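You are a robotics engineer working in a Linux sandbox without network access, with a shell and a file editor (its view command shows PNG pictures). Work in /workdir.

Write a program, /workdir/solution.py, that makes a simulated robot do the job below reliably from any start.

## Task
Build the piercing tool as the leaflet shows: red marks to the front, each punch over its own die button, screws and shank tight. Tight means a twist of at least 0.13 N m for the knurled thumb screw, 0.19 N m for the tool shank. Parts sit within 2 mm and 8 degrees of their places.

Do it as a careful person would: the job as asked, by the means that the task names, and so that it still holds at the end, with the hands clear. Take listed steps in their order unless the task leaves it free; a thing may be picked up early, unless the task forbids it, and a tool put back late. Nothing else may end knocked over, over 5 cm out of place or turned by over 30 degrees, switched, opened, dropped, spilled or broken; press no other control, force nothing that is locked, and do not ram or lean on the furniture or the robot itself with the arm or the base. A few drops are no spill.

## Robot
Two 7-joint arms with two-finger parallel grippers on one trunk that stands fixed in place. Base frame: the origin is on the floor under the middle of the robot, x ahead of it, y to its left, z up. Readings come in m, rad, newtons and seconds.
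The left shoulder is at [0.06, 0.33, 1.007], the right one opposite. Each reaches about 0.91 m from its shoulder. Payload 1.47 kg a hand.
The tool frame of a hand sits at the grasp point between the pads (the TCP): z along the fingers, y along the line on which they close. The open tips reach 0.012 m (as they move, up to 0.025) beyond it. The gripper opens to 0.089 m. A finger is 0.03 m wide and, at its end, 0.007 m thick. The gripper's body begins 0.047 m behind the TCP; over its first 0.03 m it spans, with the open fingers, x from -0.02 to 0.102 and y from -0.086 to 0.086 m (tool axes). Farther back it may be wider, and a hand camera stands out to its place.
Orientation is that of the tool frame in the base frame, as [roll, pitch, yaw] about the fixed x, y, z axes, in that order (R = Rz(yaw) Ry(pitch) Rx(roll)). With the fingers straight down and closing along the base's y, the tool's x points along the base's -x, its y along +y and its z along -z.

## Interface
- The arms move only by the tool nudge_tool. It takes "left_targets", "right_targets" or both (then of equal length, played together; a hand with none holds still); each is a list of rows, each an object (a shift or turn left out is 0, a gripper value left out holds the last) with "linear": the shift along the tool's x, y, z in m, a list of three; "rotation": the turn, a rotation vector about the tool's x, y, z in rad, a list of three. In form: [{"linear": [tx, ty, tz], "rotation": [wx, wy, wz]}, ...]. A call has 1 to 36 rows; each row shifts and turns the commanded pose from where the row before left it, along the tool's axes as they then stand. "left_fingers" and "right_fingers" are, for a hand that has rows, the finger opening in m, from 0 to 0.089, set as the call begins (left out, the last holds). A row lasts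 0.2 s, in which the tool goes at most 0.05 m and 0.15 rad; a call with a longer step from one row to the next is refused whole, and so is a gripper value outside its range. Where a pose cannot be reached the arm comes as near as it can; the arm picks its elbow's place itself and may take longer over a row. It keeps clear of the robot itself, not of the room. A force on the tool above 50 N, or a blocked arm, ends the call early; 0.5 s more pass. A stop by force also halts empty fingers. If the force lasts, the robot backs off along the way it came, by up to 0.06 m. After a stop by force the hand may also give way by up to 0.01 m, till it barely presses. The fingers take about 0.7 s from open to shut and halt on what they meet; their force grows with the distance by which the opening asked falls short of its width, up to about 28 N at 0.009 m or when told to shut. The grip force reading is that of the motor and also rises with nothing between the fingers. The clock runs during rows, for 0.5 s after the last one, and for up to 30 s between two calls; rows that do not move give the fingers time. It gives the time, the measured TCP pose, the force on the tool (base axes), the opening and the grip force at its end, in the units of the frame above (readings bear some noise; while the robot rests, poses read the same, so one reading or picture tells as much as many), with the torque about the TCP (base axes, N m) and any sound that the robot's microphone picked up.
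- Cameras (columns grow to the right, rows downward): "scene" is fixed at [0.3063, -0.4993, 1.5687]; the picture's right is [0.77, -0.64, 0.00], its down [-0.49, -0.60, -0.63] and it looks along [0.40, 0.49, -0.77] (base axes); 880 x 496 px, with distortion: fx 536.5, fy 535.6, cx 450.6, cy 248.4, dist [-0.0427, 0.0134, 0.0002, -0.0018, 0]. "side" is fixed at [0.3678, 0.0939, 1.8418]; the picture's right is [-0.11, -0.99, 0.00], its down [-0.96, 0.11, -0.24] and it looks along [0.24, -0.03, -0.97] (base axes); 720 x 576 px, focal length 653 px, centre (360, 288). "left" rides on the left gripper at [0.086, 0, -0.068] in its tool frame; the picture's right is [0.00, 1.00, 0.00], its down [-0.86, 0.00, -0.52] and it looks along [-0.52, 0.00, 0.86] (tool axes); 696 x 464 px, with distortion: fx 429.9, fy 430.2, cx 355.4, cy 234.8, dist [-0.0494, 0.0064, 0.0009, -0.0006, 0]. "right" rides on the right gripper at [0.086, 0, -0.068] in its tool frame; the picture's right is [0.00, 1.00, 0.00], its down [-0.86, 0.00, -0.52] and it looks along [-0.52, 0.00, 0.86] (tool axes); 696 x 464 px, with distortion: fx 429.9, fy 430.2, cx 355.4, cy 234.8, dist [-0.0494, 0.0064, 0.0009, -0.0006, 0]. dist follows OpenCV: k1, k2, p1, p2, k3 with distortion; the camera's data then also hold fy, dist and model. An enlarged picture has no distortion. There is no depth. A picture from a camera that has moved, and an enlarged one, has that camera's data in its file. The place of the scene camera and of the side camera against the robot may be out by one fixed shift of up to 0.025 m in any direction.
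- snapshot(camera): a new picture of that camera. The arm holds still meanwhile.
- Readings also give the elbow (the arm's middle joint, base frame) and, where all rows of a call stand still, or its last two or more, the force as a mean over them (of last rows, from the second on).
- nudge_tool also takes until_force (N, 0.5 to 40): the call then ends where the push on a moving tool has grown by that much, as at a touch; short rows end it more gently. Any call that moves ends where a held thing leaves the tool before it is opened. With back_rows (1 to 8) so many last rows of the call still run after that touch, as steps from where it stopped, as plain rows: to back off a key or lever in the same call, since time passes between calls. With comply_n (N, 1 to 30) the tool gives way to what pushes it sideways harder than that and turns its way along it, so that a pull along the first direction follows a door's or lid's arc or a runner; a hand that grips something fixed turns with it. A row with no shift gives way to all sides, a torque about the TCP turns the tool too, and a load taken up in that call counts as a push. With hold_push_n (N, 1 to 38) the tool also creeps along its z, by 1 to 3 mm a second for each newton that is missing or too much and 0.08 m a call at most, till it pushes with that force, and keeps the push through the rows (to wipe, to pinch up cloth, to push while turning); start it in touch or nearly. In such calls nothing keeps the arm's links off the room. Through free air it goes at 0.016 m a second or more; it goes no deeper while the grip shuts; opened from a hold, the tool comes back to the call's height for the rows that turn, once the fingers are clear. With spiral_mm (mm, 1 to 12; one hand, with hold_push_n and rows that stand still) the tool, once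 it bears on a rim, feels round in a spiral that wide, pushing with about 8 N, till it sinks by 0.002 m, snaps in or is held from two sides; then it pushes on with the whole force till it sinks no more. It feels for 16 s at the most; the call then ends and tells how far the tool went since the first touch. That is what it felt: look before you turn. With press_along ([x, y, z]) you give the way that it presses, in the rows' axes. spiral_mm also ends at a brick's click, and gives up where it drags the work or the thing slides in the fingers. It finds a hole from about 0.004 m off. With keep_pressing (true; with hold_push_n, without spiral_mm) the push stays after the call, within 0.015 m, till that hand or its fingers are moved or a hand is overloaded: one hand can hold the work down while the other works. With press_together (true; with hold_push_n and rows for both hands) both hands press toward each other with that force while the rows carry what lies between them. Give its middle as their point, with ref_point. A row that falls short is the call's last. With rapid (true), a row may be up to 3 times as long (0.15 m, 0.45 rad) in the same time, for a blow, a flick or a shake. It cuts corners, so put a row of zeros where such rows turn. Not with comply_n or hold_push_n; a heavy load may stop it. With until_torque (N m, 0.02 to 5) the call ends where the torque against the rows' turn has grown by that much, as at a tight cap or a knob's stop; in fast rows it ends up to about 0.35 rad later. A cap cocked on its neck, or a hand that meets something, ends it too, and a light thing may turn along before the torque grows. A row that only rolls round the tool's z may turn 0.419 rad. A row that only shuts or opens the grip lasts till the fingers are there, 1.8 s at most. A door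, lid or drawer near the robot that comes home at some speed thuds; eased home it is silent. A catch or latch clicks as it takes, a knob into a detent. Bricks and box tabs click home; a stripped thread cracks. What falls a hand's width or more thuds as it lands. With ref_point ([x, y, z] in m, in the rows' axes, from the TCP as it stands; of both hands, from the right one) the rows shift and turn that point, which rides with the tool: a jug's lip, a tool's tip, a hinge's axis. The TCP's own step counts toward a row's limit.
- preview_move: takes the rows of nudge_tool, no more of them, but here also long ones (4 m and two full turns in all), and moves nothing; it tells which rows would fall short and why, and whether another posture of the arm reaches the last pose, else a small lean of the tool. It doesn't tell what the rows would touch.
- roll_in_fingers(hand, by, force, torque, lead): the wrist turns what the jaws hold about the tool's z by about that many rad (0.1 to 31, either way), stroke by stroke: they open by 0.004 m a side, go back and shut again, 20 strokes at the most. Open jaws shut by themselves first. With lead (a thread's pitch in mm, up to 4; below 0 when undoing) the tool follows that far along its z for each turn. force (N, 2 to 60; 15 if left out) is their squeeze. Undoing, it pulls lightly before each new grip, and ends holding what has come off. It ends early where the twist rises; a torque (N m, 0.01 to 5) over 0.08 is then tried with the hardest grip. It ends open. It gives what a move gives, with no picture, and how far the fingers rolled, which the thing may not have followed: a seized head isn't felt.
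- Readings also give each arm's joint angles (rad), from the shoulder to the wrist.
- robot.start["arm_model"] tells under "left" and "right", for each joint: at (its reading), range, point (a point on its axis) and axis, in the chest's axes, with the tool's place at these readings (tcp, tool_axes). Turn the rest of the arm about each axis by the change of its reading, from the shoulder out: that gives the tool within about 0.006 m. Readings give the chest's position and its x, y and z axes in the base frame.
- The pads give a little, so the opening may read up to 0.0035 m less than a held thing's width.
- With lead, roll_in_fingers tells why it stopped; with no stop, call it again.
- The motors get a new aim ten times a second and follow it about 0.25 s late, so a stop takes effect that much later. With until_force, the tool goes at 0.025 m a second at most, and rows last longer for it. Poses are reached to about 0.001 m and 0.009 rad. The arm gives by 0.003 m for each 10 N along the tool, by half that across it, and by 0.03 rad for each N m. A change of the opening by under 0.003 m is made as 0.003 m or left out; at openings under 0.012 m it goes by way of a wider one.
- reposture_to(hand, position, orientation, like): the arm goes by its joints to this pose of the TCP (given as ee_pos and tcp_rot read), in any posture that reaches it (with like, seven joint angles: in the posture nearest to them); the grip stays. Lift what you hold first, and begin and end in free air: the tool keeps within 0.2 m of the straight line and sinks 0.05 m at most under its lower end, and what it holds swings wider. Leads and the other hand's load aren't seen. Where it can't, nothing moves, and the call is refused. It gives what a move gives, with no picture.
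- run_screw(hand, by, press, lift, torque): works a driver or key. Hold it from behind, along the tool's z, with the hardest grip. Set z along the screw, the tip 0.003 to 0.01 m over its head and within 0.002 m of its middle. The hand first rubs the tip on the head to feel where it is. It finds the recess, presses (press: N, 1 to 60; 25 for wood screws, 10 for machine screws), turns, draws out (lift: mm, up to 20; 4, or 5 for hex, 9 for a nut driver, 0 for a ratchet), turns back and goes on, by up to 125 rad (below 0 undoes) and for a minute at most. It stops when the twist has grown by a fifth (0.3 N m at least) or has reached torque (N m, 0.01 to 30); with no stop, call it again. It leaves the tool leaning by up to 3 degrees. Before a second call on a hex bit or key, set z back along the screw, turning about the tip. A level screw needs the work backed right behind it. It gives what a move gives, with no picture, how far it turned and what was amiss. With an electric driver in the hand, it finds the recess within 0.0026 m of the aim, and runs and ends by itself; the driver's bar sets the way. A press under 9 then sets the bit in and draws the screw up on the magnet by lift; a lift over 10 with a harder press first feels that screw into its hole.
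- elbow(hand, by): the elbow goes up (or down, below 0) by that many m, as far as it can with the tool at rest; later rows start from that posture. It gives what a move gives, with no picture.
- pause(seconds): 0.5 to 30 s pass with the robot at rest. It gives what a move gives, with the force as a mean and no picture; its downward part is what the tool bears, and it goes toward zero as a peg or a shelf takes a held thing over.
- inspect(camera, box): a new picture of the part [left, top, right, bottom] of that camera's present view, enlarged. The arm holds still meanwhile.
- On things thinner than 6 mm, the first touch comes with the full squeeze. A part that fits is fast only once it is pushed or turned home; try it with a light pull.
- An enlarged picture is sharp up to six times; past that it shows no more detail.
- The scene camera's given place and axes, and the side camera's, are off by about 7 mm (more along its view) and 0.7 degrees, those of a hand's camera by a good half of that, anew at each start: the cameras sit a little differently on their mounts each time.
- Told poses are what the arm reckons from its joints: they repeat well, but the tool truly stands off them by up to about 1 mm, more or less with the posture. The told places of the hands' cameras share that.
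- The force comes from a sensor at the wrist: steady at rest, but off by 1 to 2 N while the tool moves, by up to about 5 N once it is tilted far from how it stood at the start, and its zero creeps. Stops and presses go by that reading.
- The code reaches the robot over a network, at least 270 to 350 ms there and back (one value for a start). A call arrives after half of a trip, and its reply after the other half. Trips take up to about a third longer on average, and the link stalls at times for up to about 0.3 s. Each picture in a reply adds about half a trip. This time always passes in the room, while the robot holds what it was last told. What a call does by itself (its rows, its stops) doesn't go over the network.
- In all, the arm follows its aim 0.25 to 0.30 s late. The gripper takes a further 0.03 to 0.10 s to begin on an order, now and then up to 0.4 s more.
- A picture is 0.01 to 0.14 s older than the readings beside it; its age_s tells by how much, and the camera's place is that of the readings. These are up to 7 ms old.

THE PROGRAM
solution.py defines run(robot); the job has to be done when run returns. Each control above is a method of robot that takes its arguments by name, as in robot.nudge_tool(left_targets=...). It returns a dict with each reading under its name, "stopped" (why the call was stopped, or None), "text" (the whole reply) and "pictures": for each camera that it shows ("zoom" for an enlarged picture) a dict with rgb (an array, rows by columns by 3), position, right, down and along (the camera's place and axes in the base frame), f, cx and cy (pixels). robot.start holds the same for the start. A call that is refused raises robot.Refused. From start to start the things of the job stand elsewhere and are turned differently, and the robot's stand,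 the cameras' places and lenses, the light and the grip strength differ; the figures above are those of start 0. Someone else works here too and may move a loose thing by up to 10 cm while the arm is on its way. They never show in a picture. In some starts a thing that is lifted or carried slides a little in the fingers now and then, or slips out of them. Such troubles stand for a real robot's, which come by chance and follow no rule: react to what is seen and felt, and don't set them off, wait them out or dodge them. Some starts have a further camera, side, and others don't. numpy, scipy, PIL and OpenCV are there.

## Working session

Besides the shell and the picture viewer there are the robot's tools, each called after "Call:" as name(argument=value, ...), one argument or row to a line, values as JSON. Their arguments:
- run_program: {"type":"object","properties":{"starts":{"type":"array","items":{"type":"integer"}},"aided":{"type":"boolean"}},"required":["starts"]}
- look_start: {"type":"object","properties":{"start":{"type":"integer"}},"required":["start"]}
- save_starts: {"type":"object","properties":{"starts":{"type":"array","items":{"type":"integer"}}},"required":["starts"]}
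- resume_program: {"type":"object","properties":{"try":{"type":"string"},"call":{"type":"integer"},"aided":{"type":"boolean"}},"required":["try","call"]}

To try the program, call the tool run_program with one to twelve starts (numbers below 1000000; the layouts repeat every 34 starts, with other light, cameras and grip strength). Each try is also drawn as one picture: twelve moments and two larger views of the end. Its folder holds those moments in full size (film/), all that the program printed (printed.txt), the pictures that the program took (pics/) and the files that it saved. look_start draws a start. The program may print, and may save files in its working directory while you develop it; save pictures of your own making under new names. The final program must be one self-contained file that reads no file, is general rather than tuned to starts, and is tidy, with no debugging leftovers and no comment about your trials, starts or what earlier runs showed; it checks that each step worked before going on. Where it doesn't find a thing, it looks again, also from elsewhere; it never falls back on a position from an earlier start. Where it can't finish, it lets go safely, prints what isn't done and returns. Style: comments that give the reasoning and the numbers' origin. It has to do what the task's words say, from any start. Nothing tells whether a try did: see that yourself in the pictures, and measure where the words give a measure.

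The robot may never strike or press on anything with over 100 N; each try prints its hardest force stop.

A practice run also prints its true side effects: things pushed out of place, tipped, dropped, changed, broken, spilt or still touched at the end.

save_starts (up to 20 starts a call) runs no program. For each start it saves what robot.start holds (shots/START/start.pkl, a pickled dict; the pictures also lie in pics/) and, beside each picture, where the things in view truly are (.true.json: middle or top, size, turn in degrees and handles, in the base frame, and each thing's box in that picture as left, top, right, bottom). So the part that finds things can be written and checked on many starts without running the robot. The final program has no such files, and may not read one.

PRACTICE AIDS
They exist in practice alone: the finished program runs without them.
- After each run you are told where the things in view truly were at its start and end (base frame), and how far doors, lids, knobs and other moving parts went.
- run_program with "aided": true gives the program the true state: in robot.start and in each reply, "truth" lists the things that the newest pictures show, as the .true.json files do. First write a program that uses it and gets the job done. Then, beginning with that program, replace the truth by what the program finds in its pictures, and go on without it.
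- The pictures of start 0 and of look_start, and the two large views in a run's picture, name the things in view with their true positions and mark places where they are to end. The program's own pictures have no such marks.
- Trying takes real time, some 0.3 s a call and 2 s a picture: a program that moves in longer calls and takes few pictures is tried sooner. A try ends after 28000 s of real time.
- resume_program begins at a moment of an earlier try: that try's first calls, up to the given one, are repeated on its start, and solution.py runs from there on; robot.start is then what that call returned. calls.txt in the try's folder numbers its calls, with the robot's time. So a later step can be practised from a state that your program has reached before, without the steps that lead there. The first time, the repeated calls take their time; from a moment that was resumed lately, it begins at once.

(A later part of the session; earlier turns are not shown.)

```bash
cd /workdir; cat src/d_arm.py src/e_grips.py
```

```text
# ---------------------------------------------------------------- the arms
# From robot.start["arm_model"]: stretched, the wrist is 0.649 m from the shoulder;
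# it sits 0.247 m behind the TCP and 0.076 m beside the tool's axis.
STRETCH, WRIST_BACK, WRIST_ASIDE = 0.649, 0.2468, 0.076
# The elbow joint reads 0.40 rad when the arm is straight.
STRETCHED_ELBOW = 0.5
# A fence stands along the table's left edge, this far left of the base. Elbow and wrist
# bulge 0.1 m from their joints.
FENCE, BULGE = 0.52, 0.11
# Balls (x, y, z, radius) round the wrist's knuckle, the camera, and the open fingers and their links.
OUTLINE = np.array([(0, 0, -240, 70), (86, 0, -85, 35), (0, 60, -60, 40), (0, -60, -60, 40),
                    (0, 45, 10, 25), (0, -45, 10, 25)]) * MM
# A row at full pace, within the limits of 0.05 m and 0.15 rad even on a slope.
STEP, SWING = 36 * MM, 0.13
# The arm makes a small step as 1 mm or 0.009 rad or not at all, so it ends up to two
# thirds of that off its aim.
DEAD_BAND = np.repeat([0.65 * MM, 0.006], 3)


def eased(rows):
    """Shares of a way, row by row; a gentle start and end keep what is held from sliding."""
    speeds = np.ones(int(np.ceil(rows - 1e-6)))
    if rows > 1:
        speeds = np.r_[0.35, 0.7, speeds[2:], 0.7, 0.35]
    return np.cumsum(speeds) / max(speeds.sum(), 1)


def split_spin(axes):
    """Tool axes as a turn about the vertical and the lean that is left over."""
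    way = np.cross(-EZ, axes[:, 2])
    lean = unit(way) * np.arctan2(np.linalg.norm(way), -axes[2, 2])
    spin = yaw_of(turn(-lean) @ axes)
    return spin, turn(-spin * EZ) @ lean


class Arm:
    """One arm with its gripper and hand camera."""

    def __init__(self, robot, name):
        self.robot, self.name = robot, name
        start = robot.start
        model, chest = start['arm_model'][name], pose(start['chest position'], np.transpose(start['chest axes']))
        self.pivots, self.pivot_axes = carry(chest, model['point']), model['axis'] @ chest[:3, :3].T
        self.model_tool = chest @ pose(model['tcp'], np.transpose(model['tool_axes']))
        self.model_joints, self.ranges = np.array(model['at']), np.transpose(model['range'])
        self.shoulder = self.pivots[0]
        self.side = np.sign(self.shoulder[1])
        # bias: from the readings to the poses that come with pictures. load: the width of what is held.
        self.bias, self.load = np.zeros(6), None
        self.read(start)
        self.aim, self.parked = self.tool, False
        # How far off their known poses this arm has last seen things, by name: the arms disagree by about 1 mm.
        self.offsets = {}
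        self.park = pose([0.42, self.shoulder[1], 1.04], leaning(0., 15 * DEG))
        # The y of the fence; till the base is found, it may be right beside the robot.
        self.fence = abs(self.shoulder[1]) + BULGE + 20 * MM
        picture = start['pictures'][name]
        self.size = np.array(picture['rgb'].shape[1::-1])
        self.told_mount = inverse(self.tool) @ self.told_camera(picture)
        self.mount, self.lacks = self.told_mount.copy(), []
        self.wide_view = View(picture, self.tool, self.mount, self.gap)

    def read(self, reply):
        def value(key):
            return np.array(reply[f'{self.name}_{key}'])
        self.tool = changed(pose(value('ee_pos'), Rotation.from_euler('xyz', value('tcp_rot')).as_matrix()), self.bias)
        self.force, self.torque = value('wrist_force'), value('ft_torque')
        self.gap, self.joints = float(value('finger_gap')), value('joint angles')
        self.stopped = reply['stopped']

    # ---- looking

    @staticmethod
    def told_camera(picture):
        axes = np.stack([picture['right'], picture['down'], picture['along']], 1)
        return pose(picture['position'], Rotation.from_matrix(axes).as_matrix())

    def look(self, points=None, margin=8 * MM):
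        """A picture, enlarged to these points if any are given."""
        frame = None
        if points is not None:
            self.wide_view.tool = self.tool
            pixels = self.wide_view.project(points)
            near = np.linalg.norm(points - self.wide_view.camera[:3, 3], axis=1).min()
            half = np.ptp(pixels, axis=0) / 2 + margin / near * self.wide_view.focal
            share = max((2 * half / self.size).max(), 1 / 6)
            if share < 0.9:
                half = share * self.size / 2
                middle = np.clip((pixels.min(0) + pixels.max(0)) / 2, half, self.size - half)
                frame = [int(v) for v in np.r_[middle - half, middle + half]]
        reply = self.robot.inspect(camera=self.name, box=frame) if frame else self.robot.snapshot(camera=self.name)
        picture = reply['pictures']['zoom' if frame else self.name]
        # The camera's told place is steadier than the reading of the tool, and newer.
        tool = self.told_camera(picture) @ inverse(self.told_mount)
        self.lacks.append(difference(tool, self.tool) - self.bias)
        self.bias += 0.5 * np.clip(difference(self.tool, tool), -DEAD_BAND, DEAD_BAND)
        self.tool = tool
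        return View(picture, tool, self.mount, self.gap)

    def trim(self, views):
        """Make the tool poses that come with pictures agree with the readings, in these views too."""
        lack = np.median(self.lacks, axis=0)
        self.told_mount, self.bias = inverse(changed(pose(), lack)) @ self.told_mount, np.zeros(6)
        for view in views:
            view.tool = changed(view.tool, lack)

    def viewpoint(self, target, distance, swing=0.0, lean=31 * DEG):
        """The tool pose that aims the camera at target; with a lean of 31 degrees it looks straight down."""
        axes = leaning(self.bearing(target) + swing, lean)
        return pose(target - axes @ (self.mount[:3, 3] + distance * self.mount[:3, 2]), axes)

    # ---- reach

    def bearing(self, place):
        way = np.asarray(place) - self.shoulder
        return np.arctan2(way[..., 1], way[..., 0])

    def wrist(self, tools):
        """About where the wrist is at these tool poses: beside the tool's axis, on the shoulder's side."""
        z = tools[..., :3, 2]
        knuckle = tools[..., :3, 3] - WRIST_BACK * z
        return knuckle + WRIST_ASIDE * unit(np.cross(z, np.cross(self.shoulder - knuckle, z)))

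    def spare_reach(self, tools):
        """How much farther the wrist could go than these tool poses need."""
        return STRETCH - np.linalg.norm(self.wrist(tools) - self.shoulder, axis=-1)

    def fence_room(self, tools):
        """How far the wrist and the hand keep from the fence at these tool poses."""
        hand = tools[..., 1, :3] @ OUTLINE[:, :3].T + tools[..., 1, 3:] + OUTLINE[:, 3]
        return self.fence - np.maximum(hand.max(-1), self.wrist(tools)[..., 1] + BULGE)

    def twist(self, tools):
        """About what the last joint reads at these poses; it ends at 175 degrees."""
        z = tools[..., :3, 2]
        way = tools[..., :3, 3] - WRIST_BACK * z - self.shoulder
        return np.arctan2(-(way * tools[..., :3, 1]).sum(-1), (way * tools[..., :3, 0]).sum(-1))

    def kinematics(self, joints):
        """The tool's pose at these joint angles, how it moves with each of them, and the joints' places."""
        turns = turn(self.pivot_axes * (joints - self.model_joints)[:, None])
        links = pose(self.pivots - (turns @ self.pivots[..., None])[..., 0], turns)
        for number in range(1, 7):
            links[number] = links[number - 1] @ links[number]
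        tool = links[6] @ self.model_tool
        axes = (links[:, :3, :3] @ self.pivot_axes[..., None])[..., 0]
        pivots = (links[:, :3, :3] @ self.pivots[..., None])[..., 0] + links[:, :3, 3]
        return tool, np.hstack([np.cross(axes, tool[:3, 3] - pivots), axes]).T, pivots

    def rehearse(self, poses):
        """The joint angles after these poses and the worst lag behind them; None if they will not do.

        The arm follows a path with the least motion of its joints, and so does this.
        """
        joints, lag = self.joints, 0
        leftmost = max(self.fence - BULGE, self.kinematics(joints)[2][3:5, 1].max() + 5 * MM)
        for goal in list(poses) + [poses[-1]] * 2:
            for share in (0.3, 0.5, 1, 1):
                tool, jacobian, pivots = self.kinematics(joints)
                miss = np.r_[goal[:3, 3] - tool[:3, 3], turn_vector(goal[:3, :3] @ tool[:3, :3].T)]
                joints = joints + share * jacobian.T @ np.linalg.solve(jacobian @ jacobian.T + 1e-3 * np.eye(6), miss)
            lag = max(lag, np.abs(miss).max())
            if lag > 0.05 or joints[3] < STRETCHED_ELBOW or pivots[3:5, 1].max() > leftmost or np.any(
                    (joints < self.ranges[0] + 0.05) | (joints > self.ranges[1] - 0.05)):
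                return None
        return (joints, lag) if np.abs(miss).max() < 2 * MM else None

    # ---- moving

    def between(self, start, goal, sway=0.0, retreat=0.0):
        """The way to goal as a function of its share, and the rows that it takes at full pace.

        The tool turns the way round that keeps off the last joint's end. Midway it is
        tipped sideways by sway and drawn toward the shoulder by retreat.
        """
        (spin0, lean0), (spin1, lean1) = split_spin(start[:3, :3]), split_spin(goal[:3, :3])
        bearing0, bearing1 = self.bearing(start[:3, 3]), self.bearing(goal[:3, 3])
        spin = wrap(spin1 - bearing1) - wrap(spin0 - bearing0) + bearing1 - bearing0
        way, outward = goal[:3, 3] - start[:3, 3], turn(EZ * (bearing0 + bearing1) / 2)[:, 0]

        def poses(shares):
            shares, bulge = shares[:, None], np.sin(np.pi * shares)[:, None]
            axes = turn((spin0 + shares * spin) * EZ) @ turn(lean0 + shares * (lean1 - lean0))
            return pose(start[:3, 3] + shares * way - retreat * bulge * outward,
                        turn(sway * bulge * outward) @ axes @ leaning(0., 0.))
        tenths = poses(np.linspace(0, 1, 11))
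        steps = inverse(tenths[:-1]) @ tenths[1:]
        return poses, 10 * max(np.linalg.norm(steps[:, :3, 3], axis=1).max() / STEP,
                               np.linalg.norm(turn_vector(steps[:, :3, :3]), axis=1).max() / SWING)

    def path(self, start, goal, pace=1.0):
        poses, rows = self.between(start, goal)
        return list(poses(eased(rows / pace)))

    def path_over(self, goal, relief, points, *detour):
        """Up, across and down to goal, no higher than these points of the tool need to clear the relief."""
        poses, rows = self.between(self.aim, goal, *detour)
        shares = np.r_[0, eased(rows)]
        close = np.interp(np.arange(3 * len(shares) - 2) / 3, np.arange(len(shares)), shares)
        checked, path = poses(close), poses(shares)
        least = checked[:, 2, 3] + relief.rise(checked, points, 12) + 12 * MM
        heights = np.maximum(path[:, 2, 3], ndimage.maximum_filter1d(least, 5, mode='nearest')[::3])
        # No dips, and no slope that a row cannot take.
        heights = np.minimum(np.maximum.accumulate(heights), np.maximum.accumulate(heights[::-1])[::-1])
        count = np.arange(len(heights))
        path[:, 2, 3] = (heights - 0.8 * STEP * np.abs(count - count[:, None])).max(1)
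        return self.path(self.aim, path[0]) + list(path[1:]) + self.path(path[-1], goal)

    def route(self, goal, relief, points, sink=0.0):
        """A path over the relief that leaves the arm in a plain posture, fit to sink that far; or None.

        At a lean of about 45 degrees the hand is in line with the forearm. Passing close
        by that spins the wrist, which then lags or ends up flipped, at a cost in reach;
        a sway on the way keeps clear of it or picks the side to pass on.
        """
        best, least = None, np.inf
        for retreat, sway in product((0, 0.06, 0.14), np.array([0, -8, 8, -16, 16, -24, 24, -34, 34]) * DEG):
            if least < 0.6 + 20 * retreat:
                break
            path = self.path_over(goal, relief, points, sway, retreat) + [goal]
            joints, lag = self.rehearse(path + self.path(goal, shifted(goal, -EZ * sink))) or (np.zeros(7), np.inf)
            flipped = max(-joints[5], 0) * abs(joints[4])
            cost = 0.2 * (joints[2] ** 2 + joints[4] ** 2) + flipped + 150 * lag + abs(sway)
            if cost < least:
                best, least = path, cost
        return best

    def follow(self, poses, fingers=None, **options):
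        """Run through these poses. Returns why the move ended early, if it did."""
        if fingers is not None:
            options[self.name + '_fingers'] = float(np.clip(fingers, 0, OPEN))
        for first in range(0, len(poses), 36):
            rows = []
            for goal in poses[first:first + 36]:
                step = inverse(self.aim) @ goal
                rows.append({'linear': step[:3, 3].tolist(),
                             'rotation': turn_vector(step[:3, :3]).tolist()})
                self.aim = goal
            self.read(self.robot.nudge_tool(**{self.name + '_targets': rows}, **options))
            # Rows are relative, so the aim is only a belief, which each reading improves.
            lack = 0.6 * difference(self.tool, self.aim) * (not self.stopped)
            self.aim = changed(self.tool, np.clip(lack, -DEAD_BAND, DEAD_BAND))
            if self.load and self.gap < self.load - 4 * MM:
                self.load = None
                raise Trouble('it slipped out of the fingers')
            if self.stopped:
                break
        return self.stopped

    def move(self, goal, pace=1.0, **options):
        """Go straight to goal; a last row that stands still lets the arm catch up."""
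        return self.follow(self.path(self.aim, goal, pace) + [goal], **options)

    def lift(self, height, **options):
        return self.move(shifted(self.aim, EZ * height), **options)

    def settle(self, goal, points, within, is_free):
        """Bring these points of the tool over their places at goal, more closely than the dead band.

        Where in the band a longer move ends is a matter of chance, so the tool steps
        aside, where it is free to, and comes back till the readings are right.
        """
        self.move(goal)
        for attempt in range(12):
            miss = np.abs(carry(self.tool, points) - carry(goal, points))
            if np.hypot(*miss[:, :2].T).max() < within * (1 + attempt / 6) and miss[:, 2].mean() < 1.5 * MM:
                break
            aside = shifted(goal, turn(2.4 * attempt * EZ) @ [7 * MM, 0, 5 * MM])
            self.follow([aside if is_free(aside) else goal, goal, goal])

    def set_fingers(self, gap):
        return self.follow([self.aim], fingers=gap)

    def straighten(self):
        """Go to the parking pose by the joints, into the plain posture with the elbow up."""
        self.read(self.robot.reposture_to(
            hand=self.name, position=self.park[:3, 3].tolist(),
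            orientation=Rotation.from_matrix(self.park[:3, :3]).as_euler('xyz').tolist(),
            like=[-0.15, -0.6, 0, 2.4, 0, 1, 0]))
        self.aim, self.parked = self.park, True

    def tidy(self):
        """Undo the sideways drift of the elbow, which every move adds to."""
        if self.parked and np.abs(self.joints[[0, 2, 4]]).max() > 0.6:
            self.straighten()
        elif abs(self.joints[2]) > 0.4 and self.joints[1] > 0.3:
            self.read(self.robot.elbow(hand=self.name, by=0.3))


# ---------------------------------------------------------------- grips
AZIMUTHS = np.arange(0, 360, 10) * DEG
ROUND = len(AZIMUTHS)
# tool: the hand's pose in the part's frame. costs: for that pose turned about the part's z to each azimuth.
Grip = namedtuple('Grip', 'tool width costs')
ANY_WAY = np.ones(ROUND, bool)
# With the pads on a plate's long sides; on a button's round side, or one of them flat on its flat.
ACROSS = np.abs(wrap(AZIMUTHS, np.pi)) < DEG
OFF_THE_FLAT = ACROSS | (np.abs(wrap(AZIMUTHS, np.pi)) > 45 * DEG)


def grips(width, top, depths, suits=ANY_WAY, leans=range(0, 55, 5), offsets=(0,), frame=pose()):
    """Ways to hold a part, with measures in mm and degrees.

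    The base stands at the very end of an upright hand's reach, so the hand leans about
    the line on which the fingers close; a corner of the pads is then their lowest point.
    depths: of that corner below the top. suits: the azimuths that do. offsets: along x.
    """
    result = []
    for lean, depth, offset in product(np.multiply(leans, DEG), depths, offsets):
        # The place on the pad's tip edge that has the middle of the contact over it.
        inward = np.clip(depth / (3 * abs(np.sin(lean)) + 1e-6), 4, 15)
        edge = np.array([np.copysign(15 - inward, -lean) * MM, 0, tip_reach(width * MM)])
        place, axes = np.array([offset, 0, top - depth + inward * abs(np.sin(lean))]) * MM, leaning(0., lean)
        # Deep, upright grips near the middle hold best; leaning back, the camera sees little of the place.
        cost = (0.4 * (lean / (30 * DEG)) ** 2 + 3 * (1 - depth / max(depths)) + ((offset - offsets[0]) / 15) ** 2
                + 1.0 * (lean < 0))
        result.append(Grip(frame @ pose(place - axes @ edge, axes), width * MM, np.where(suits, cost, np.inf)))
    return result


def plate_grips(width, height, depths):
    return grips(width, height, depths, ACROSS, range(-20, 50, 5), sorted(range(-24, 25, 6), key=abs))


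def side_grips(width, heights, depths, suits=ANY_WAY):
    """Ways to take a round part that lies on its side: at these heights along it, that far past its axis.

    To stand it up the hand turns by 90 degrees, from as far back as its camera allows
    to as far forward as its wrist does, or the other way.
    """
    return [grip for way in (-1, 1) for grip in grips(
        width, 0, depths, suits, (-40, -35, -30, 0, 25, 50, 55, 60), np.multiply(heights, way),
        pose(axes=turn(-way * 90 * DEG * EY)))]


# ---------------------------------------------------------------- the job's parts

class Thing:
    """Something on the table; frame is None till it has been found."""

    def __init__(self, name, shape):
        self.name, self.shape, self.frame = name, shape, None

    @property
    def solids(self):
        return [] if self.frame is None else [solid.moved(self.frame) for solid in self.shape.solids]

    @property
    def middle(self):
        return carry(self.frame, self.shape.middle)


class Part(Thing):
    """A part of the tool, with measures in mm.

    seat: where on the base it is put. guide: the name of the thing that it is lined up
    with. entry: how far above the seat it first meets something. drop: how far above the
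    seat it may be let go, to slide home. turns: in how many ways round it fits.
    thread: how far it is then screwed down, and twist: how tightly (N m).
    """

    def __init__(self, name, shape, grips, seat, guide, entry, drop, turns=1, side_grips=(), thread=0, twist=0):
        super().__init__(name, shape)
        self.grips, self.side_grips, self.turns = grips, list(side_grips), turns
        self.seat, self.guide, self.twist = at_mm(*seat), guide, twist
        self.entry, self.drop, self.thread = entry * MM, drop * MM, thread * MM
        self.is_plate = name not in TRAY_PLACES
        self.on_tray, self.fallen, self.seated, self.done = not self.is_plate, False, False, False
        # The tilt at which it lies when fallen: a punch rests on its head's rim and its tip.
        self.lies = 85 if shape in PUNCHES.values() else 90
        # The tilts and rolls that it may come to rest at: on either end, or on its side. A punch lies on a flat.
        rolls = {1: range(0, 360, 30), 2: [0], 4: [0]}.get(turns, [0]) if shape is not PUNCHES['triangular'] else (90, 210, 330)
        self.rests = [(0, 0), (180, 0)] + [(self.lies, roll) for roll in rolls]
        # The points that must be over their places when it goes in: its axis, or a plate's ends.
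        self.leading = np.outer([-0.4, 0.4], EX) * np.ptp(shape.hull[:, 0]) * self.is_plate

    def posture(self, tilt=0, roll=0):
        """Its pose on level ground when it is rolled about its axis and tipped over, in degrees."""
        frame = pose(axes=turn(tilt * DEG * EY) @ turn(roll * DEG * EZ))
        lowest = carry(frame, self.shape.skin)[:, 2].min()
        return shifted(frame, -np.r_[carry(frame, self.shape.middle)[:2] * (tilt > 0), lowest])

    @property
    def stands(self):
        """Whether it can stand by itself, which a pin with a head cannot."""
        return self.shape.solids[0].distance(EZ * MM) < 0


def leaflet_steps():
    """The parts in the order of the leaflet's steps 2 to 12."""
    sides = ('left', 'right')
    return [
        *[Part(f'{side} dowel pin', DOWEL, grips(8, 47, (22, 16)), (*at, -12), 'base', 12, 2, ROUND,
               side_grips(8, (30, 36, 42), [2.8])) for side, at in zip(sides, DOWEL_HOLES)],
        Part('packing plate', PACKING, plate_grips(56, 6, (10, 7.5, 4.5)), (0, 0, 0), 'base', 35, 6),
        Part('die plate', DIE, plate_grips(56, 13, (14, 11.5, 9)), (0, 0, 6), 'base', 29, 3),
        *[Part(f'{kind} die button', BUTTONS[kind], grips(17, 13, (7, 5.5), OFF_THE_FLAT), (x, 0, 6), 'die plate',
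               13, 9, 1, side_grips(17, (6.5, 10.5, 14), (7.5, 5.5), OFF_THE_FLAT)) for kind, x in STATIONS.items()],
        Part('stripper plate', STRIPPER, plate_grips(56, 12, (11, 8.5)), (0, 0, 19), 'base', 16, 2),
        *[Part(f'{side} thumb screw', SCREW, grips(20, 52, (15, 12, 9)), (*at, 0), 'stripper plate', 31, 10, ROUND,
               side_grips(20, (44, 48), (8, 5)), thread=5, twist=0.13) for side, at in zip(sides, SCREW_HOLES)],
        *[Part(f'{side} die spring', SPRING, grips(26, 56, (32, 24)), (x, 0, 0), 'base', PILLAR_HEIGHT, 45, ROUND,
               side_grips(26, (34, 44), (11, 7))) for side, x in zip(sides, PILLARS)],
        Part('punch holder', HOLDER, plate_grips(46, 12, (13, 10)) + grips(10, 34, (20, 16)), (0, 0, 56), 'base', 44, 3),
        *[Part(f'{kind} punch', PUNCHES[kind], grips(16, 52, (12, 9, 6.5)), (x, 0, 24), 'punch holder', 44, 20, turns,
               side_grips(16, (48, 51), (6.5, 4.5))) for (kind, x), turns in zip(STATIONS.items(), (ROUND, 4, 2, 1))],
        Part('backing plate', BACKING, plate_grips(36, 8, (12, 9, 7)), (0, 0, 76), 'base', 24, 2, 2),
        Part('tool shank', SHANK, grips(25, 42, (30, 22)), (0, 0, 90), 'base', 5, 0, ROUND,
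             side_grips(25, (24, 32), (11, 7)), thread=6, twist=0.19)]
```

```bash
cd /workdir; cat src/f_scene.py src/g_plans.py
```

```text
# ---------------------------------------------------------------- the scene
# Where a part is to be put: as in Part, and with no guide for a bare spot.
Place = namedtuple('Place', 'frame guide entry drop')
# A plate may lean on a rail with a long side or with one end; its top is about 10 mm over its origin.
LEANS = [turned_about(pose(), EZ * 10 * MM, lean * DEG) for lean in (0 * EX, 22 * EX, -22 * EX, 11 * EY, -11 * EY)]
# The table's front edge is this far before the base's middle.
FRONT_EDGE = 0.225
# The doubt about what stands flat on the table.
ON_TABLE = (0.01, 0.01, 1e-5, 1e-5, 1e-5, 0.1)


class Scene:
    """What is known of the table and of the things on it."""

    def __init__(self):
        self.parts = leaflet_steps()
        fixtures = [Thing(*named) for named in (('base', BASE), ('tray', TRAY), ('rack', RACK),
                                                ('stand', STAND), ('leaflet', LEAFLET))]
        self.things = {thing.name: thing for thing in fixtures + self.parts}
        self.base = self.things['base']
        # Till the base has told the table's height, the usual one of a bench serves.
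        self.table = 0.74

    def solids(self, *without):
        return [solid for thing in self.things.values() if thing not in without for solid in thing.solids]

    def screens(self, *without):
        """What blocks the view: the solids, a little lower, so that parts flush with them still show."""
        return [Solid(solid.frame, solid.half - EZ * 1.5 * MM, solid.round) for solid in self.solids(*without)]

    def relief(self, *without):
        return Relief(self.solids(*without), self.table)

    def skyline(self, *without):
        """The relief to travel over, as if the tallest loose thing could be anywhere."""
        # That is a spring on the tray; before the survey, reckon with the pillars' height.
        known = self.things['tray'].frame is not None
        floor = TRAY_HEIGHT + 56 if known else BASE_HEIGHT + PILLAR_HEIGHT
        return Relief(self.solids(*without), self.table + floor * MM)

    def is_on_table(self, point):
        """Whether a point is over the table and before the leaflet."""
        ahead, left = point[:2] - self.base.frame[:2, 3]
        leaflet = self.things['leaflet']
        return ahead > -FRONT_EDGE and left < FENCE and all(
            solid.distance(point) > 15 * MM for solid in leaflet.solids)

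    def seat_of(self, part):
        """Where a part belongs, going by the thing that it is lined up with."""
        guide = self.things[part.guide]
        frame = guide.frame @ (part.seat if guide is self.base else inverse(guide.seat) @ part.seat)
        return Place(frame, guide, part.entry, part.drop)

    def tray_place(self, part):
        tray, place = self.things['tray'], TRAY_PLACES[part.name]
        return Place(tray.frame @ at_mm(*place), tray, -place[2] * MM, -place[2] * MM / 2)

    def places(self, part):
        """Its seat, and its place on the tray if it has one."""
        on_tray = not part.is_plate and self.things['tray'].frame is not None
        return [self.seat_of(part)] + ([self.tray_place(part)] if on_tray else [])

    def is_seated(self, part):
        """Whether a part's frame is at its seat, or down the thread from there, as nearly as pictures can tell."""
        step = difference(self.seat_of(part).frame, part.frame)
        return (np.hypot(*step[:2]) < 3 * MM and -part.thread - 3 * MM < step[2] < 3 * MM
                and tilt_of(part.frame) < 4 * DEG and abs(wrap(step[5], 2 * np.pi / part.turns)) < 15 * DEG)

    def settled(self, part, frame):
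        """A small part's pose, with what a picture tells poorly taken from the hole or the ground that bears it."""
        for place in self.places(part):
            x, y, z = carry(inverse(place.frame), carry(frame, part.shape.middle)) - part.shape.middle
            if np.hypot(x, y) < 3 * MM and z < place.entry - 3 * MM and tilt_of(frame) < 8 * DEG:
                return place.frame @ pose([x, y, max(z, -part.thread)])
        rise = self.relief(part).rise(frame, part.shape.skin, 0)
        return shifted(frame, EZ * rise * (abs(rise) < 2.5 * MM))

    def candidates(self, views, plans, shape, doubt, hidden_by=(), guesses=(), starts=(pose(),)):
        """Poses of a shape that the pictures bear out, the best first, each with its likeness."""
        yaws = np.arange(-180, 0 if shape.mark is None else 180, 4)
        guesses = [*guesses] + [frame for plan in plans for frame in matches([plan], shape, yaws, 3)]
        frames = [fit(views, shape, frame @ start, SEARCH, doubt, hidden_by).frame
                  for frame, start in product(guesses, starts)]
        return sorted(((likeness(views, shape, frame, hidden_by), frame) for frame in frames),
                      key=lambda match: -match[0])

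    def find_base(self, views):
        for lift in (0, -0.03, 0.03):
            plan = Plan(views, self.table + BASE_HEIGHT * MM + lift)
            score, frame = self.candidates(views, [plan], BASE, LEVEL)[0]
            if score > 0.5:
                self.base.frame = frame
                return True
        return False

    def find_plates(self, views, plates):
        """Give each plate the place that suits it best, and no place to two of them."""
        # Their tops are about 13 mm above the table, or 27 mm on the rails.
        plans = [Plan(views, self.table + height * MM) for height in (13, 27)]
        found = [(score, frame, plate) for plate in plates for score, frame in
                 self.candidates(views, plans, plate.shape, (0.01,) * 3 + (0.3, 0.15, 0.1), starts=LEANS)]
        for plate in plates:
            plate.frame = None
        for score, frame, plate in sorted(found, key=lambda match: -match[0]):
            taken = any(apart(frame, part.frame)[0] < 30 * MM for part in self.parts if part.frame is not None)
            if plate.frame is None and score > 0.35 and not taken:
                plate.frame = frame

    def find_tray(self, views):
        """Find the tray, and with it the small parts that still wait on it."""
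        tray = self.things['tray']
        plan = Plan(views, self.table + TRAY_HEIGHT * MM)
        score, frame = self.candidates(views, [plan], TRAY, ON_TABLE)[0]
        if score < 0.5:
            return

        def springs_show(way):
            tops = carry(way, np.array([np.add(place, (10, 0, 54)) * MM for name, place in TRAY_PLACES.items()
                                        if 'spring' in name]))
            return sum((hues(view.colours(tops))[:, WARM] * view.sees(tops)).sum() for view in views)
        # Its outline is the same both ways round; the yellow springs tell the rear.
        tray.frame = max((frame, frame @ at_mm(yaw=np.pi)),
                         key=springs_show if tray.frame is None else lambda way: -apart(way, tray.frame)[1])
        for part in self.parts:
            if part.on_tray:
                part.frame = self.tray_place(part).frame

    def find_fixtures(self, views):
        """Find the things that the hands only have to keep clear of."""
        plates = [solid for part in self.parts for solid in part.solids]
        plan = Plan(views, self.table + 6 * MM)
        # Plates may hide most of the rack; the packing plate waits on its front end.
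        packing = self.things['packing plate'].frame
        guesses = [] if packing is None else [on_floor(packing, self.table) @ at_mm(y=128)]
        self.things['rack'].frame = self.candidates(views, [plan], RACK, ON_TABLE, plates, guesses,
                                                    [at_mm(x) for x in (0, -5, 5)])[0][1]
        backing = self.things['backing plate'].frame
        if backing is not None:
            under = on_floor(backing, self.table)
            self.things['stand'].frame = fit(views, STAND, under, SEARCH, np.divide(ON_TABLE, 3), plates).frame
        feet = matches([plan], LEAFLET, np.arange(-130, -50, 1.5), 5)
        self.things['leaflet'].frame = next((foot for foot in feet if foot[0, 3] > self.base.frame[0, 3]), None)

    def expected(self, part):
        """Poses that a part may well have: where it was, in its seat or stuck on the way in, or on the tray."""
        frames = [shifted(place.frame, EZ * height) for place in self.places(part)
                  for height in np.arange(-part.thread, place.entry + MM, 5 * MM)]
        return frames + [part.frame] * (part.frame is not None)

    def rate(self, views, part, guesses, blurs):
        """Fit a part from each guess. Returns scores and poses, the best first.

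        What floats, or is sunk in other things, scores less, unless the part is expected there.
        """
        relief, hidden, expected = self.relief(part), self.screens(part), np.array(self.expected(part))
        doubt = (0.01,) * 3 + (0.2,) * 3 if part.is_plate else (5 * MM, 5 * MM, 1.5 * MM, 0.05, 0.05, 0.2)
        rated = []
        for guess in guesses:
            frame = fit(views, part.shape, guess, blurs, spread_about(guess, part.shape.middle, doubt), hidden).frame
            amiss = abs(relief.rise(frame, part.shape.skin, 0))
            if tilt_of(frame) < 15 * DEG and np.linalg.norm(expected[:, :3, 3] - frame[:3, 3], axis=1).min() < 4 * MM:
                amiss = 0
            rated.append((likeness(views, part.shape, frame, hidden) - np.clip(50 * amiss - 0.15, 0, 0.35), frame))
        return sorted(rated, key=lambda match: -match[0])

    def suspects(self, view, part):
        """Where one wide picture suggests that a moved or fallen part may be, the likeliest first."""
        guesses, relief = [], self.relief(part)
        if part.is_plate:
            # On the table, on rails, on the base or across the pins.
            for height in (13, 27, 40, 60):
                found = matches([Plan([view], self.table + height * MM)], part.shape, np.arange(0, 360, 4), 3)
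                guesses += [frame @ lean for frame, lean in product(found, LEANS)]
        else:
            for tilt in (part.lies, 0 if part.stands else 180):
                # Its plainest outline is that of its body or head: the sides if it lies, else the top.
                posture, lying = part.posture(tilt), tilt == part.lies
                heights = carry(posture, part.shape.solids[0].surface(np.inf))[:, 2]
                level = heights.mean() if lying else heights.max()
                guesses += matches([Plan([view], level, relief, self.solids(part))], part.shape,
                                   np.arange(0, 360, 7.5 if lying else 90), 40, shifted(posture, -EZ * level))
        guesses = [frame for frame in guesses if self.is_on_table(carry(frame, part.shape.middle))]
        return self.rate([view], part, guesses + self.expected(part), SEARCH)

    def identify(self, views, part, suspect):
        """The score and the pose of a part at or near a suspect in close views, however it lies or stands."""
        middle = carry(suspect, part.shape.middle)
        guesses = [suspect] + [frame for frame in self.expected(part) if apart(frame, suspect)[0] < 20 * MM]
        if part.is_plate:
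            guesses += [suspect @ lean for lean in LEANS[1:]]
        else:
            ground = carry(suspect, part.shape.skin)[:, 2].min()
            plans = [Plan([view], ground + 8 * MM, None, self.screens(part), middle[:2]) for view in views]
            for tilt, roll in part.rests:
                yaws = np.arange(0, 360, 6) if tilt % 180 else np.arange(0, 360 / part.turns, 12)
                guesses += matches(plans, part.shape, yaws, 3, shifted(part.posture(tilt, roll), -EZ * 8 * MM))
        return self.rate(views, part, guesses, SEARCH[2:] if part.is_plate else REFINE)[0]


# ---------------------------------------------------------------- planning
# On each side, the fingers come down past a part with this much room, and let go by that much.
ROOM, RELEASE = 4 * MM, 2.5 * MM
# The cost of a hand that clears its surroundings sideways by no more than so many mm.
TIGHTNESS = {7: 0, 4: 0.5, 2: 2, 1: 6}
# A part is set down on the way if that saves more than this.
DETOUR = 6
# How far a part may slide down in the fingers and still be held.
SLIDE = 20 * MM
# The turn that finishes a threaded part; no stroke is shorter.
LAST_STROKE = 45 * DEG
# For pushing: the shut hand, its fingertips, and the axes that it may have.
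SHUT_HAND = hand_points(0)
FINGERTIPS = np.vstack([solid.surface(3 * MM) for solid in finger_solids(0)[:6]])
POKING = leaning(AZIMUTHS[::3, None], np.array([-35, -20, 0, 20, 35, 45, 53]) * DEG).reshape(-1, 3, 3)

# tool: the hand's pose in the part's frame. drop: how far above the place the hand has to stop.
Carry = namedtuple('Carry', 'cost arm tool width place drop')
# way: the hand's shifts, step by step. end: where that should leave the part.
Push = namedtuple('Push', 'cost arm tool way end')
Stroke = namedtuple('Stroke', 'cost arm tool width angle')


def cheapest(plans):
    return min((plan for plan in plans if np.isfinite(plan.cost)), key=lambda plan: plan.cost, default=None)


def strain(arm, tools, rise=0.1):
    """The cost of tool poses for an arm's last joint, for its reach there and that much higher, and for the fence."""
    spare = np.minimum(arm.spare_reach(tools), arm.spare_reach(shifted(tools, EZ * rise)))
    twist, room = np.abs(arm.twist(tools)), arm.fence_room(tools)
    cost = (np.maximum(35 * MM - np.array([spare, room]), 0) ** 2).sum(0) / (14 * MM) ** 2 + (twist / (100 * DEG)) ** 4
    return np.where((spare > 4 * MM) & (room > 0) & (twist < 158 * DEG) & (tools[..., 2, 2] < -0.4), cost, np.inf)


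def crowding(relief, tools, points, allowed=0.0):
    """The cost of tool poses for want of room, and how far they must stay above their places."""
    costs, rises = np.full(len(tools), np.inf), np.zeros(len(tools))
    left = np.arange(len(tools))
    for clearance, tightness in TIGHTNESS.items():
        rise = np.maximum(relief.rise(tools[left], points, clearance) + 0.9 * MM, 0)
        cost = np.where(rise <= allowed, tightness + rise / (6 * MM), np.inf)
        better = cost < costs[left]
        costs[left[better]], rises[left[better]] = cost[better], rise[better]
        left = left[costs[left] > tightness]
    return costs, rises


class Planner:
    """Ways to move one part, with all else as it stands.

    Costs come as arrays by arm, azimuth and grip. held: the grip that a hand has on it now.
    """

    def __init__(self, arms, scene, part, held=None):
        self.arms, self.scene, self.part, self.relief = arms, scene, part, scene.relief(part)
        self.held, self.upright = held, tilt_of(part.frame) < 30 * DEG
        tools, widths, costs = zip(*part.grips + part.side_grips * (not self.upright) + [held] * bool(held))
        self.tools = pose(axes=turn(np.outer(AZIMUTHS, EZ)))[:, None] @ np.array(tools)
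        self.widths, self.costs = np.array(widths), np.transpose(costs)
        # Turning a part that fits several ways round is stepping through the azimuths. A profile
        # is kept the way round that it came, as long as that is known.
        price = 4 if 1 < part.turns < ROUND and not (part.is_plate or part.fallen) else 0.2
        self.steps = {step: price * (step > 0) for step in range(0, ROUND, ROUND // part.turns)}

    def holding(self, frame, room=ROOM, drop=0.0, rise=None, every=1):
        """For the part at that pose: the costs of every so many grips, and how far it must stay above."""
        tools, suited = frame @ self.tools, np.isfinite(self.costs) & (np.arange(len(self.widths)) % every == 0)
        costs, rises = np.full((2,) + suited.shape, np.inf), np.zeros(suited.shape)
        # Unless told otherwise, it has to be lifted over the pillars.
        rise = rise or self.scene.base.frame[2, 3] + (PILLAR_HEIGHT + 12) * MM + SLIDE - frame[2, 3]
        costs[:, suited] = [strain(arm, tools[suited], rise) for arm in self.arms]
        for width in np.unique(self.widths[np.isfinite(costs).any((0, 1))]):
            chosen = np.isfinite(costs).any(0) & (self.widths == width)
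            crowded, rises[chosen] = crowding(self.relief, tools[chosen], hand_points(width, width + 2 * room), drop)
            costs[:, chosen] += crowded
        return costs, rises

    def any_turn(self, putting):
        return np.min([np.roll(putting, -step, 1) + price for step, price in self.steps.items()], 0)

    def carry(self, taking, place, putting, rises):
        """The best single grip, given the costs at both ends."""
        plans = []
        for step, price in self.steps.items():
            total = self.costs + taking + np.roll(putting, -step, 1) + price
            arm, row, column = np.unravel_index(total.argmin(), total.shape)
            turned = place._replace(frame=place.frame @ at_mm(yaw=AZIMUTHS[step]))
            plans.append(Carry(total.min(), self.arms[arm], self.tools[row, column], self.widths[column],
                               turned, rises[(row + step) % ROUND, column]))
        return min(plans, key=lambda plan: plan.cost)

    def next_move(self, regrip=False):
        """The plan for the part's next move. regrip: the grip that it is held by will not do for the seat."""
        seat = self.scene.seat_of(self.part)
        seating, rises = self.holding(seat.frame, RELEASE, seat.drop)
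        if self.held:
            taking = np.full(seating.shape, np.inf)
            taking[[bool(arm.load) for arm in self.arms], 0, -1] = 0
            seating[..., -1] += np.inf if regrip else 0
        else:
            taking = self.holding(self.part.frame)[0]
        plans = [self.carry(taking, seat, seating, rises)]
        # No detour can do better than the cheapest grips at both ends.
        if plans[0].cost < min((self.costs + seating).min() + taking.min(), seating.min() + 3) + DETOUR:
            return plans[0]
        if np.isfinite(taking).any():
            stops = [(place, *self.holding(place.frame, ROOM, place.drop)) for place in self.resting_places()]
            # What is still to come after each stop, by way of one more stop at the most.
            onward = self.any_turn(seating)
            for _ in range(2):
                rest = [DETOUR + np.where(rises > 0, np.inf, self.costs + costs + onward).min()
                        for _, costs, rises in stops]
                onward = np.min([onward] + [self.any_turn(stop[1]) + cost for stop, cost in zip(stops, rest)], 0)
            plans += [self.carry(taking, place, costs + min(cost, 100 if self.held else np.inf), rises)
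                      for (place, costs, rises), cost in zip(stops, rest)]
        # A plate is pushed first if that makes it so much easier to take.
        at_once = 2 * (self.costs + taking).min() if cheapest(plans) else np.inf
        if self.part.is_plate and not self.held and at_once > 2.5 * DETOUR:
            plans = [push for push in self.first_pushes() if push.cost < at_once] or plans
        if cheapest(plans) is None:
            raise Trouble('no hand can get at it')
        return cheapest(plans)

    def resting_places(self):
        """Places to leave the part for a new grip: upright, or on its side if it has fallen."""
        part = self.part
        if part.stands:
            # A squat part stays upright after a short drop.
            drop = 7 * MM if part.shape.middle[2] < 7 * MM and not self.upright else 0
            yield from self.free_spots(pose(), np.arange(0, 360 / part.turns, 15 if part.is_plate else 30), drop)
        else:
            yield self.scene.tray_place(part)
        if not self.upright and not part.is_plate:
            roll = np.arctan2(part.frame[2, 1], -part.frame[2, 0]) / DEG * (abs(part.frame[2, 2]) < 0.7)
            yield from self.free_spots(part.posture(90, roll), range(0, 360, 30), 4 * MM)

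    def free_spots(self, posture, yaws, drop):
        """Free, level places near the robot, on the table or for a plate on rails: a few for each yaw."""
        scene, part = self.scene, self.part
        supports = [scene.things['rack'], scene.things['stand']] * part.is_plate
        support = Relief([solid for thing in supports for solid in thing.solids], scene.table)
        others = scene.relief(part, *supports)
        points = np.unique(carry(posture, part.shape.skin) * [1, 1, 0], axis=0)
        # The table's front edge is 0.225 m before the base's middle. A part that can roll is left well inside.
        front, left = scene.base.frame[:2, 3] + [-0.215 if part.is_plate else -0.16, FENCE - 30 * MM]
        spots = np.array(list(product(np.arange(front, front + 0.2, 0.01), np.arange(left - 0.9, left, 0.01), [0])))
        for yaw in np.multiply(yaws, DEG):
            places = pose(spots, turn(yaw * EZ))
            corners = spots[:, None] + carry(at_mm(yaw=yaw) @ posture, part.shape.hull)
            places = places[(corners[..., 0].min(1) > front) & (corners[..., 1].max(1) < left)]
            places = places[others.rise(places, points, 12 if part.is_plate else 35) < scene.table + MM]
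            # It lies firmly if each of its outer quarters is borne at the same height.
            places[:, 2, 3] = support.rise(places, points, 4)
            for signs in product((-1, 1), repeat=2):
                quarter = (points[:, :2] * signs > 0.3 * points[:, :2].max(0)).all(1)
                places = places[support.rise(places, points[quarter], 0) > -MM] if part.is_plate else places
            # The nearest ones for the left arm, for both, and for the right.
            for y in (0.35, 0.2, 0.05, -0.25):
                if len(places):
                    place = places[np.linalg.norm(places[:, :2, 3] - [0.2, y], axis=1).argmin()]
                    places = places[np.linalg.norm(places[:, :3, 3] - place[:3, 3], axis=1) > 0.05]
                    yield Place(place @ posture, None, 0.0, drop)

    def pokes(self, frame, point, ahead):
        """The few best ways to stand the shut fingertips just outside a plate's side, at that point of its top edge."""
        tips = FINGERTIPS @ np.swapaxes(POKING, 1, 2)
        tools = []
        for height in (self.scene.table + 3 * MM, point[2] - 4.5 * MM):
            rise = height - tips[..., 2].min(1)
            lead = np.where(tips[..., 2] + rise[:, None] < point[2] + 2 * MM, tips @ ahead, -np.inf).argmax(1)
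            place = point - 5 * MM * ahead - tips[np.arange(len(tips)), lead]
            tools.append(pose(np.c_[place[:, :2], rise], POKING))
        tools = np.concatenate(tools)
        # A low, upright finger pushes best.
        costs = (np.array([strain(arm, tools) for arm in self.arms]) + 3 + 2 * tools[:, 2, 2]
                 + 2 * (np.arange(len(tools)) >= len(POKING)) + (tools[:, 2, 0] < 0))
        chosen = np.isfinite(costs).any(0)
        around = Relief([solid.moved(frame) for solid in self.part.shape.solids], 0.0)
        costs[:, chosen] += np.maximum(*[crowding(relief, tools[chosen], SHUT_HAND)[0] for relief in (self.relief, around)])
        best = np.column_stack(np.unravel_index(costs.argsort(None)[:4], costs.shape))
        return [(costs[arm, tool], self.arms[arm], tools[tool]) for arm, tool in best if np.isfinite(costs[arm, tool])]

    def pushes(self, frame):
        """Ways to slide a plate from that pose, with the shut fingertips against one of its sides.

        Friction under it resists turning as if it acted at about 0.7 of the way to the
        corners. So a push at a point of the plate moves it along an arc.
        """
        body, table = self.part.shape.solids[0], self.scene.table
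        points, floor = body.surface(6 * MM), on_floor(frame, table)
        sunk = max(self.relief.rise(frame, points, 0), 0)
        limits = self.scene.base.frame[:2, 3] + [-0.17, FENCE - 60 * MM]
        for heading, share in product(np.arange(4) * 90 * DEG, (-0.75, -0.4, 0, 0.4, 0.75)):
            ahead, aside = turn(heading * EZ)[:, :2].T
            contact = (share * aside - ahead + 2 * EZ) * body.half
            pokes = self.pokes(frame, carry(frame, contact), floor[:3, :3] @ ahead)
            for force in [ahead + slant * aside for slant in (-0.25, 0, 0.25) if pokes]:
                spin = np.cross(contact, force)[2] / (0.7 * np.hypot(*body.half[:2])) ** 2
                scale = 10 * MM / np.linalg.norm(force + spin * np.cross(EZ, contact))
                step, frames = floor @ pose(scale * force, turn(scale * spin * EZ)) @ inverse(floor), [frame]
                while len(frames) < 14 and abs(len(frames) * scale * spin) < 70 * DEG:
                    moved = step @ frames[-1]
                    # A leaning plate rides up on what it leans on; any higher step stops it.
                    rise = self.relief.rise(moved, points, 1) - sunk
                    if rise > 4.5 * MM or moved[0, 3] < limits[0] or moved[1, 3] > max(limits[1], frame[1, 3]):
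                        break
                    frames.append(shifted(moved, EZ * max(rise, 0)))
                way = np.array([carry(moved, contact) - carry(frame, contact) for moved in frames]) * [1, 1, 0]
                way[1:] += 5 * MM * floor[:3, :3] @ ahead
                costs = []
                for cost, arm, tool in pokes:
                    hands = pose(tool[:3, 3] + way, tool[:3, :3])
                    costs.append(cost + np.maximum.accumulate(
                        strain(arm, hands) + crowding(self.relief, hands, SHUT_HAND)[0]))
                for count in range(2, len(frames), 2):
                    cost, (_, arm, tool) = min(zip(np.array(costs)[:, count], pokes), key=lambda pair: pair[0])
                    # Pushed off what it leans on, it falls flat.
                    flat = on_floor(frames[count], table)
                    end = flat if self.relief.rise(flat, points, 0) < MM else frames[count]
                    if np.isfinite(cost):
                        yield Push(DETOUR + cost / 2 + 0.2 * count, arm, inverse(frame) @ tool, way[:count + 1], end)

    def first_pushes(self):
        """Pushes that leave the plate where it can be taken, at once or after two more at the most."""
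        grips = self.tools[np.isfinite(self.costs)][::5]

        def promise(chain):
            tools = chain[2] @ grips
            return chain[0] - 100 * max(np.minimum(arm.spare_reach(tools), arm.fence_room(tools)).max()
                                        for arm in self.arms)
        # A chain is its cost, its first push and the pose that it ends at; of those that end alike, one is kept.
        chains, seen = [(0, None, self.part.frame)], set()
        for _ in range(3):
            longer = sorted(((cost + push.cost, first or push, push.end) for cost, first, frame in chains
                             for push in self.pushes(frame)), key=lambda chain: -chain[0])
            cells = {tuple(np.rint([*chain[2][:2, 3] / (15 * MM), yaw_of(chain[2]) / (10 * DEG)])): chain
                     for chain in longer}
            chains = [chain for cell, chain in cells.items() if cell not in seen]
            seen.update(cells)
            plans = [first._replace(cost=DETOUR + cost + 2 * (self.costs + self.holding(frame, every=5)[0]).min())
                     for cost, first, frame in chains]
            if cheapest(plans):
                break
            chains = sorted(chains, key=promise)[:20]
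        return plans

    def touch(self):
        """The arm, and its pose in the part's frame, that stand the shut fingertips' edge on the part's top."""
        axes = leaning(AZIMUTHS[3:16, None], np.arange(20, 55, 5) * DEG)
        tools = pose(2 * self.part.shape.middle * EZ - axes @ [-15.5 * MM, 0, tip_reach(0) + 0.5 * MM], axes)
        poses = shifted(self.part.frame @ tools, EZ * 3 * MM).reshape(-1, 4, 4)
        # A hand that is there already is preferred. It needs room to turn a step either way.
        costs = [strain(arm, poses) + 3 * arm.parked + np.linalg.norm((poses - arm.aim)[:, :3, :3], axis=(1, 2))
                 for arm in self.arms] + crowding(self.relief, poses, SHUT_HAND)[0]
        costs = ndimage.maximum_filter1d(costs.reshape((2,) + axes.shape[:2]), 3, axis=1)
        arm, row, column = np.unravel_index(costs.argmin(), costs.shape)
        if np.isinf(costs.min()):
            raise Trouble('no hand has room to press it')
        return self.arms[arm], tools[row, column]

    def stroke(self, seat):
        """The best way to turn a threaded part clockwise, right down to its seat."""
        steps = np.arange(ROUND // 2 + 1)
        costs = 0.5 * self.costs + self.holding(seat, rise=35 * MM)[0]
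        # A stroke is as good as the worst of its poses, and short ones cost time.
        total = np.maximum.accumulate([np.roll(costs, step, 1) for step in steps])[1:]
        total += 12 / AZIMUTHS[steps[1:], None, None, None]
        total[AZIMUTHS[steps[1:]] < LAST_STROKE] = np.inf
        step, arm, row, column = np.unravel_index(total.argmin(), total.shape)
        if np.isinf(total.min()):
            raise Trouble('no hand has room to turn it')
        return Stroke(total.min(), self.arms[arm], self.tools[row, column], self.widths[column], AZIMUTHS[step + 1])
```

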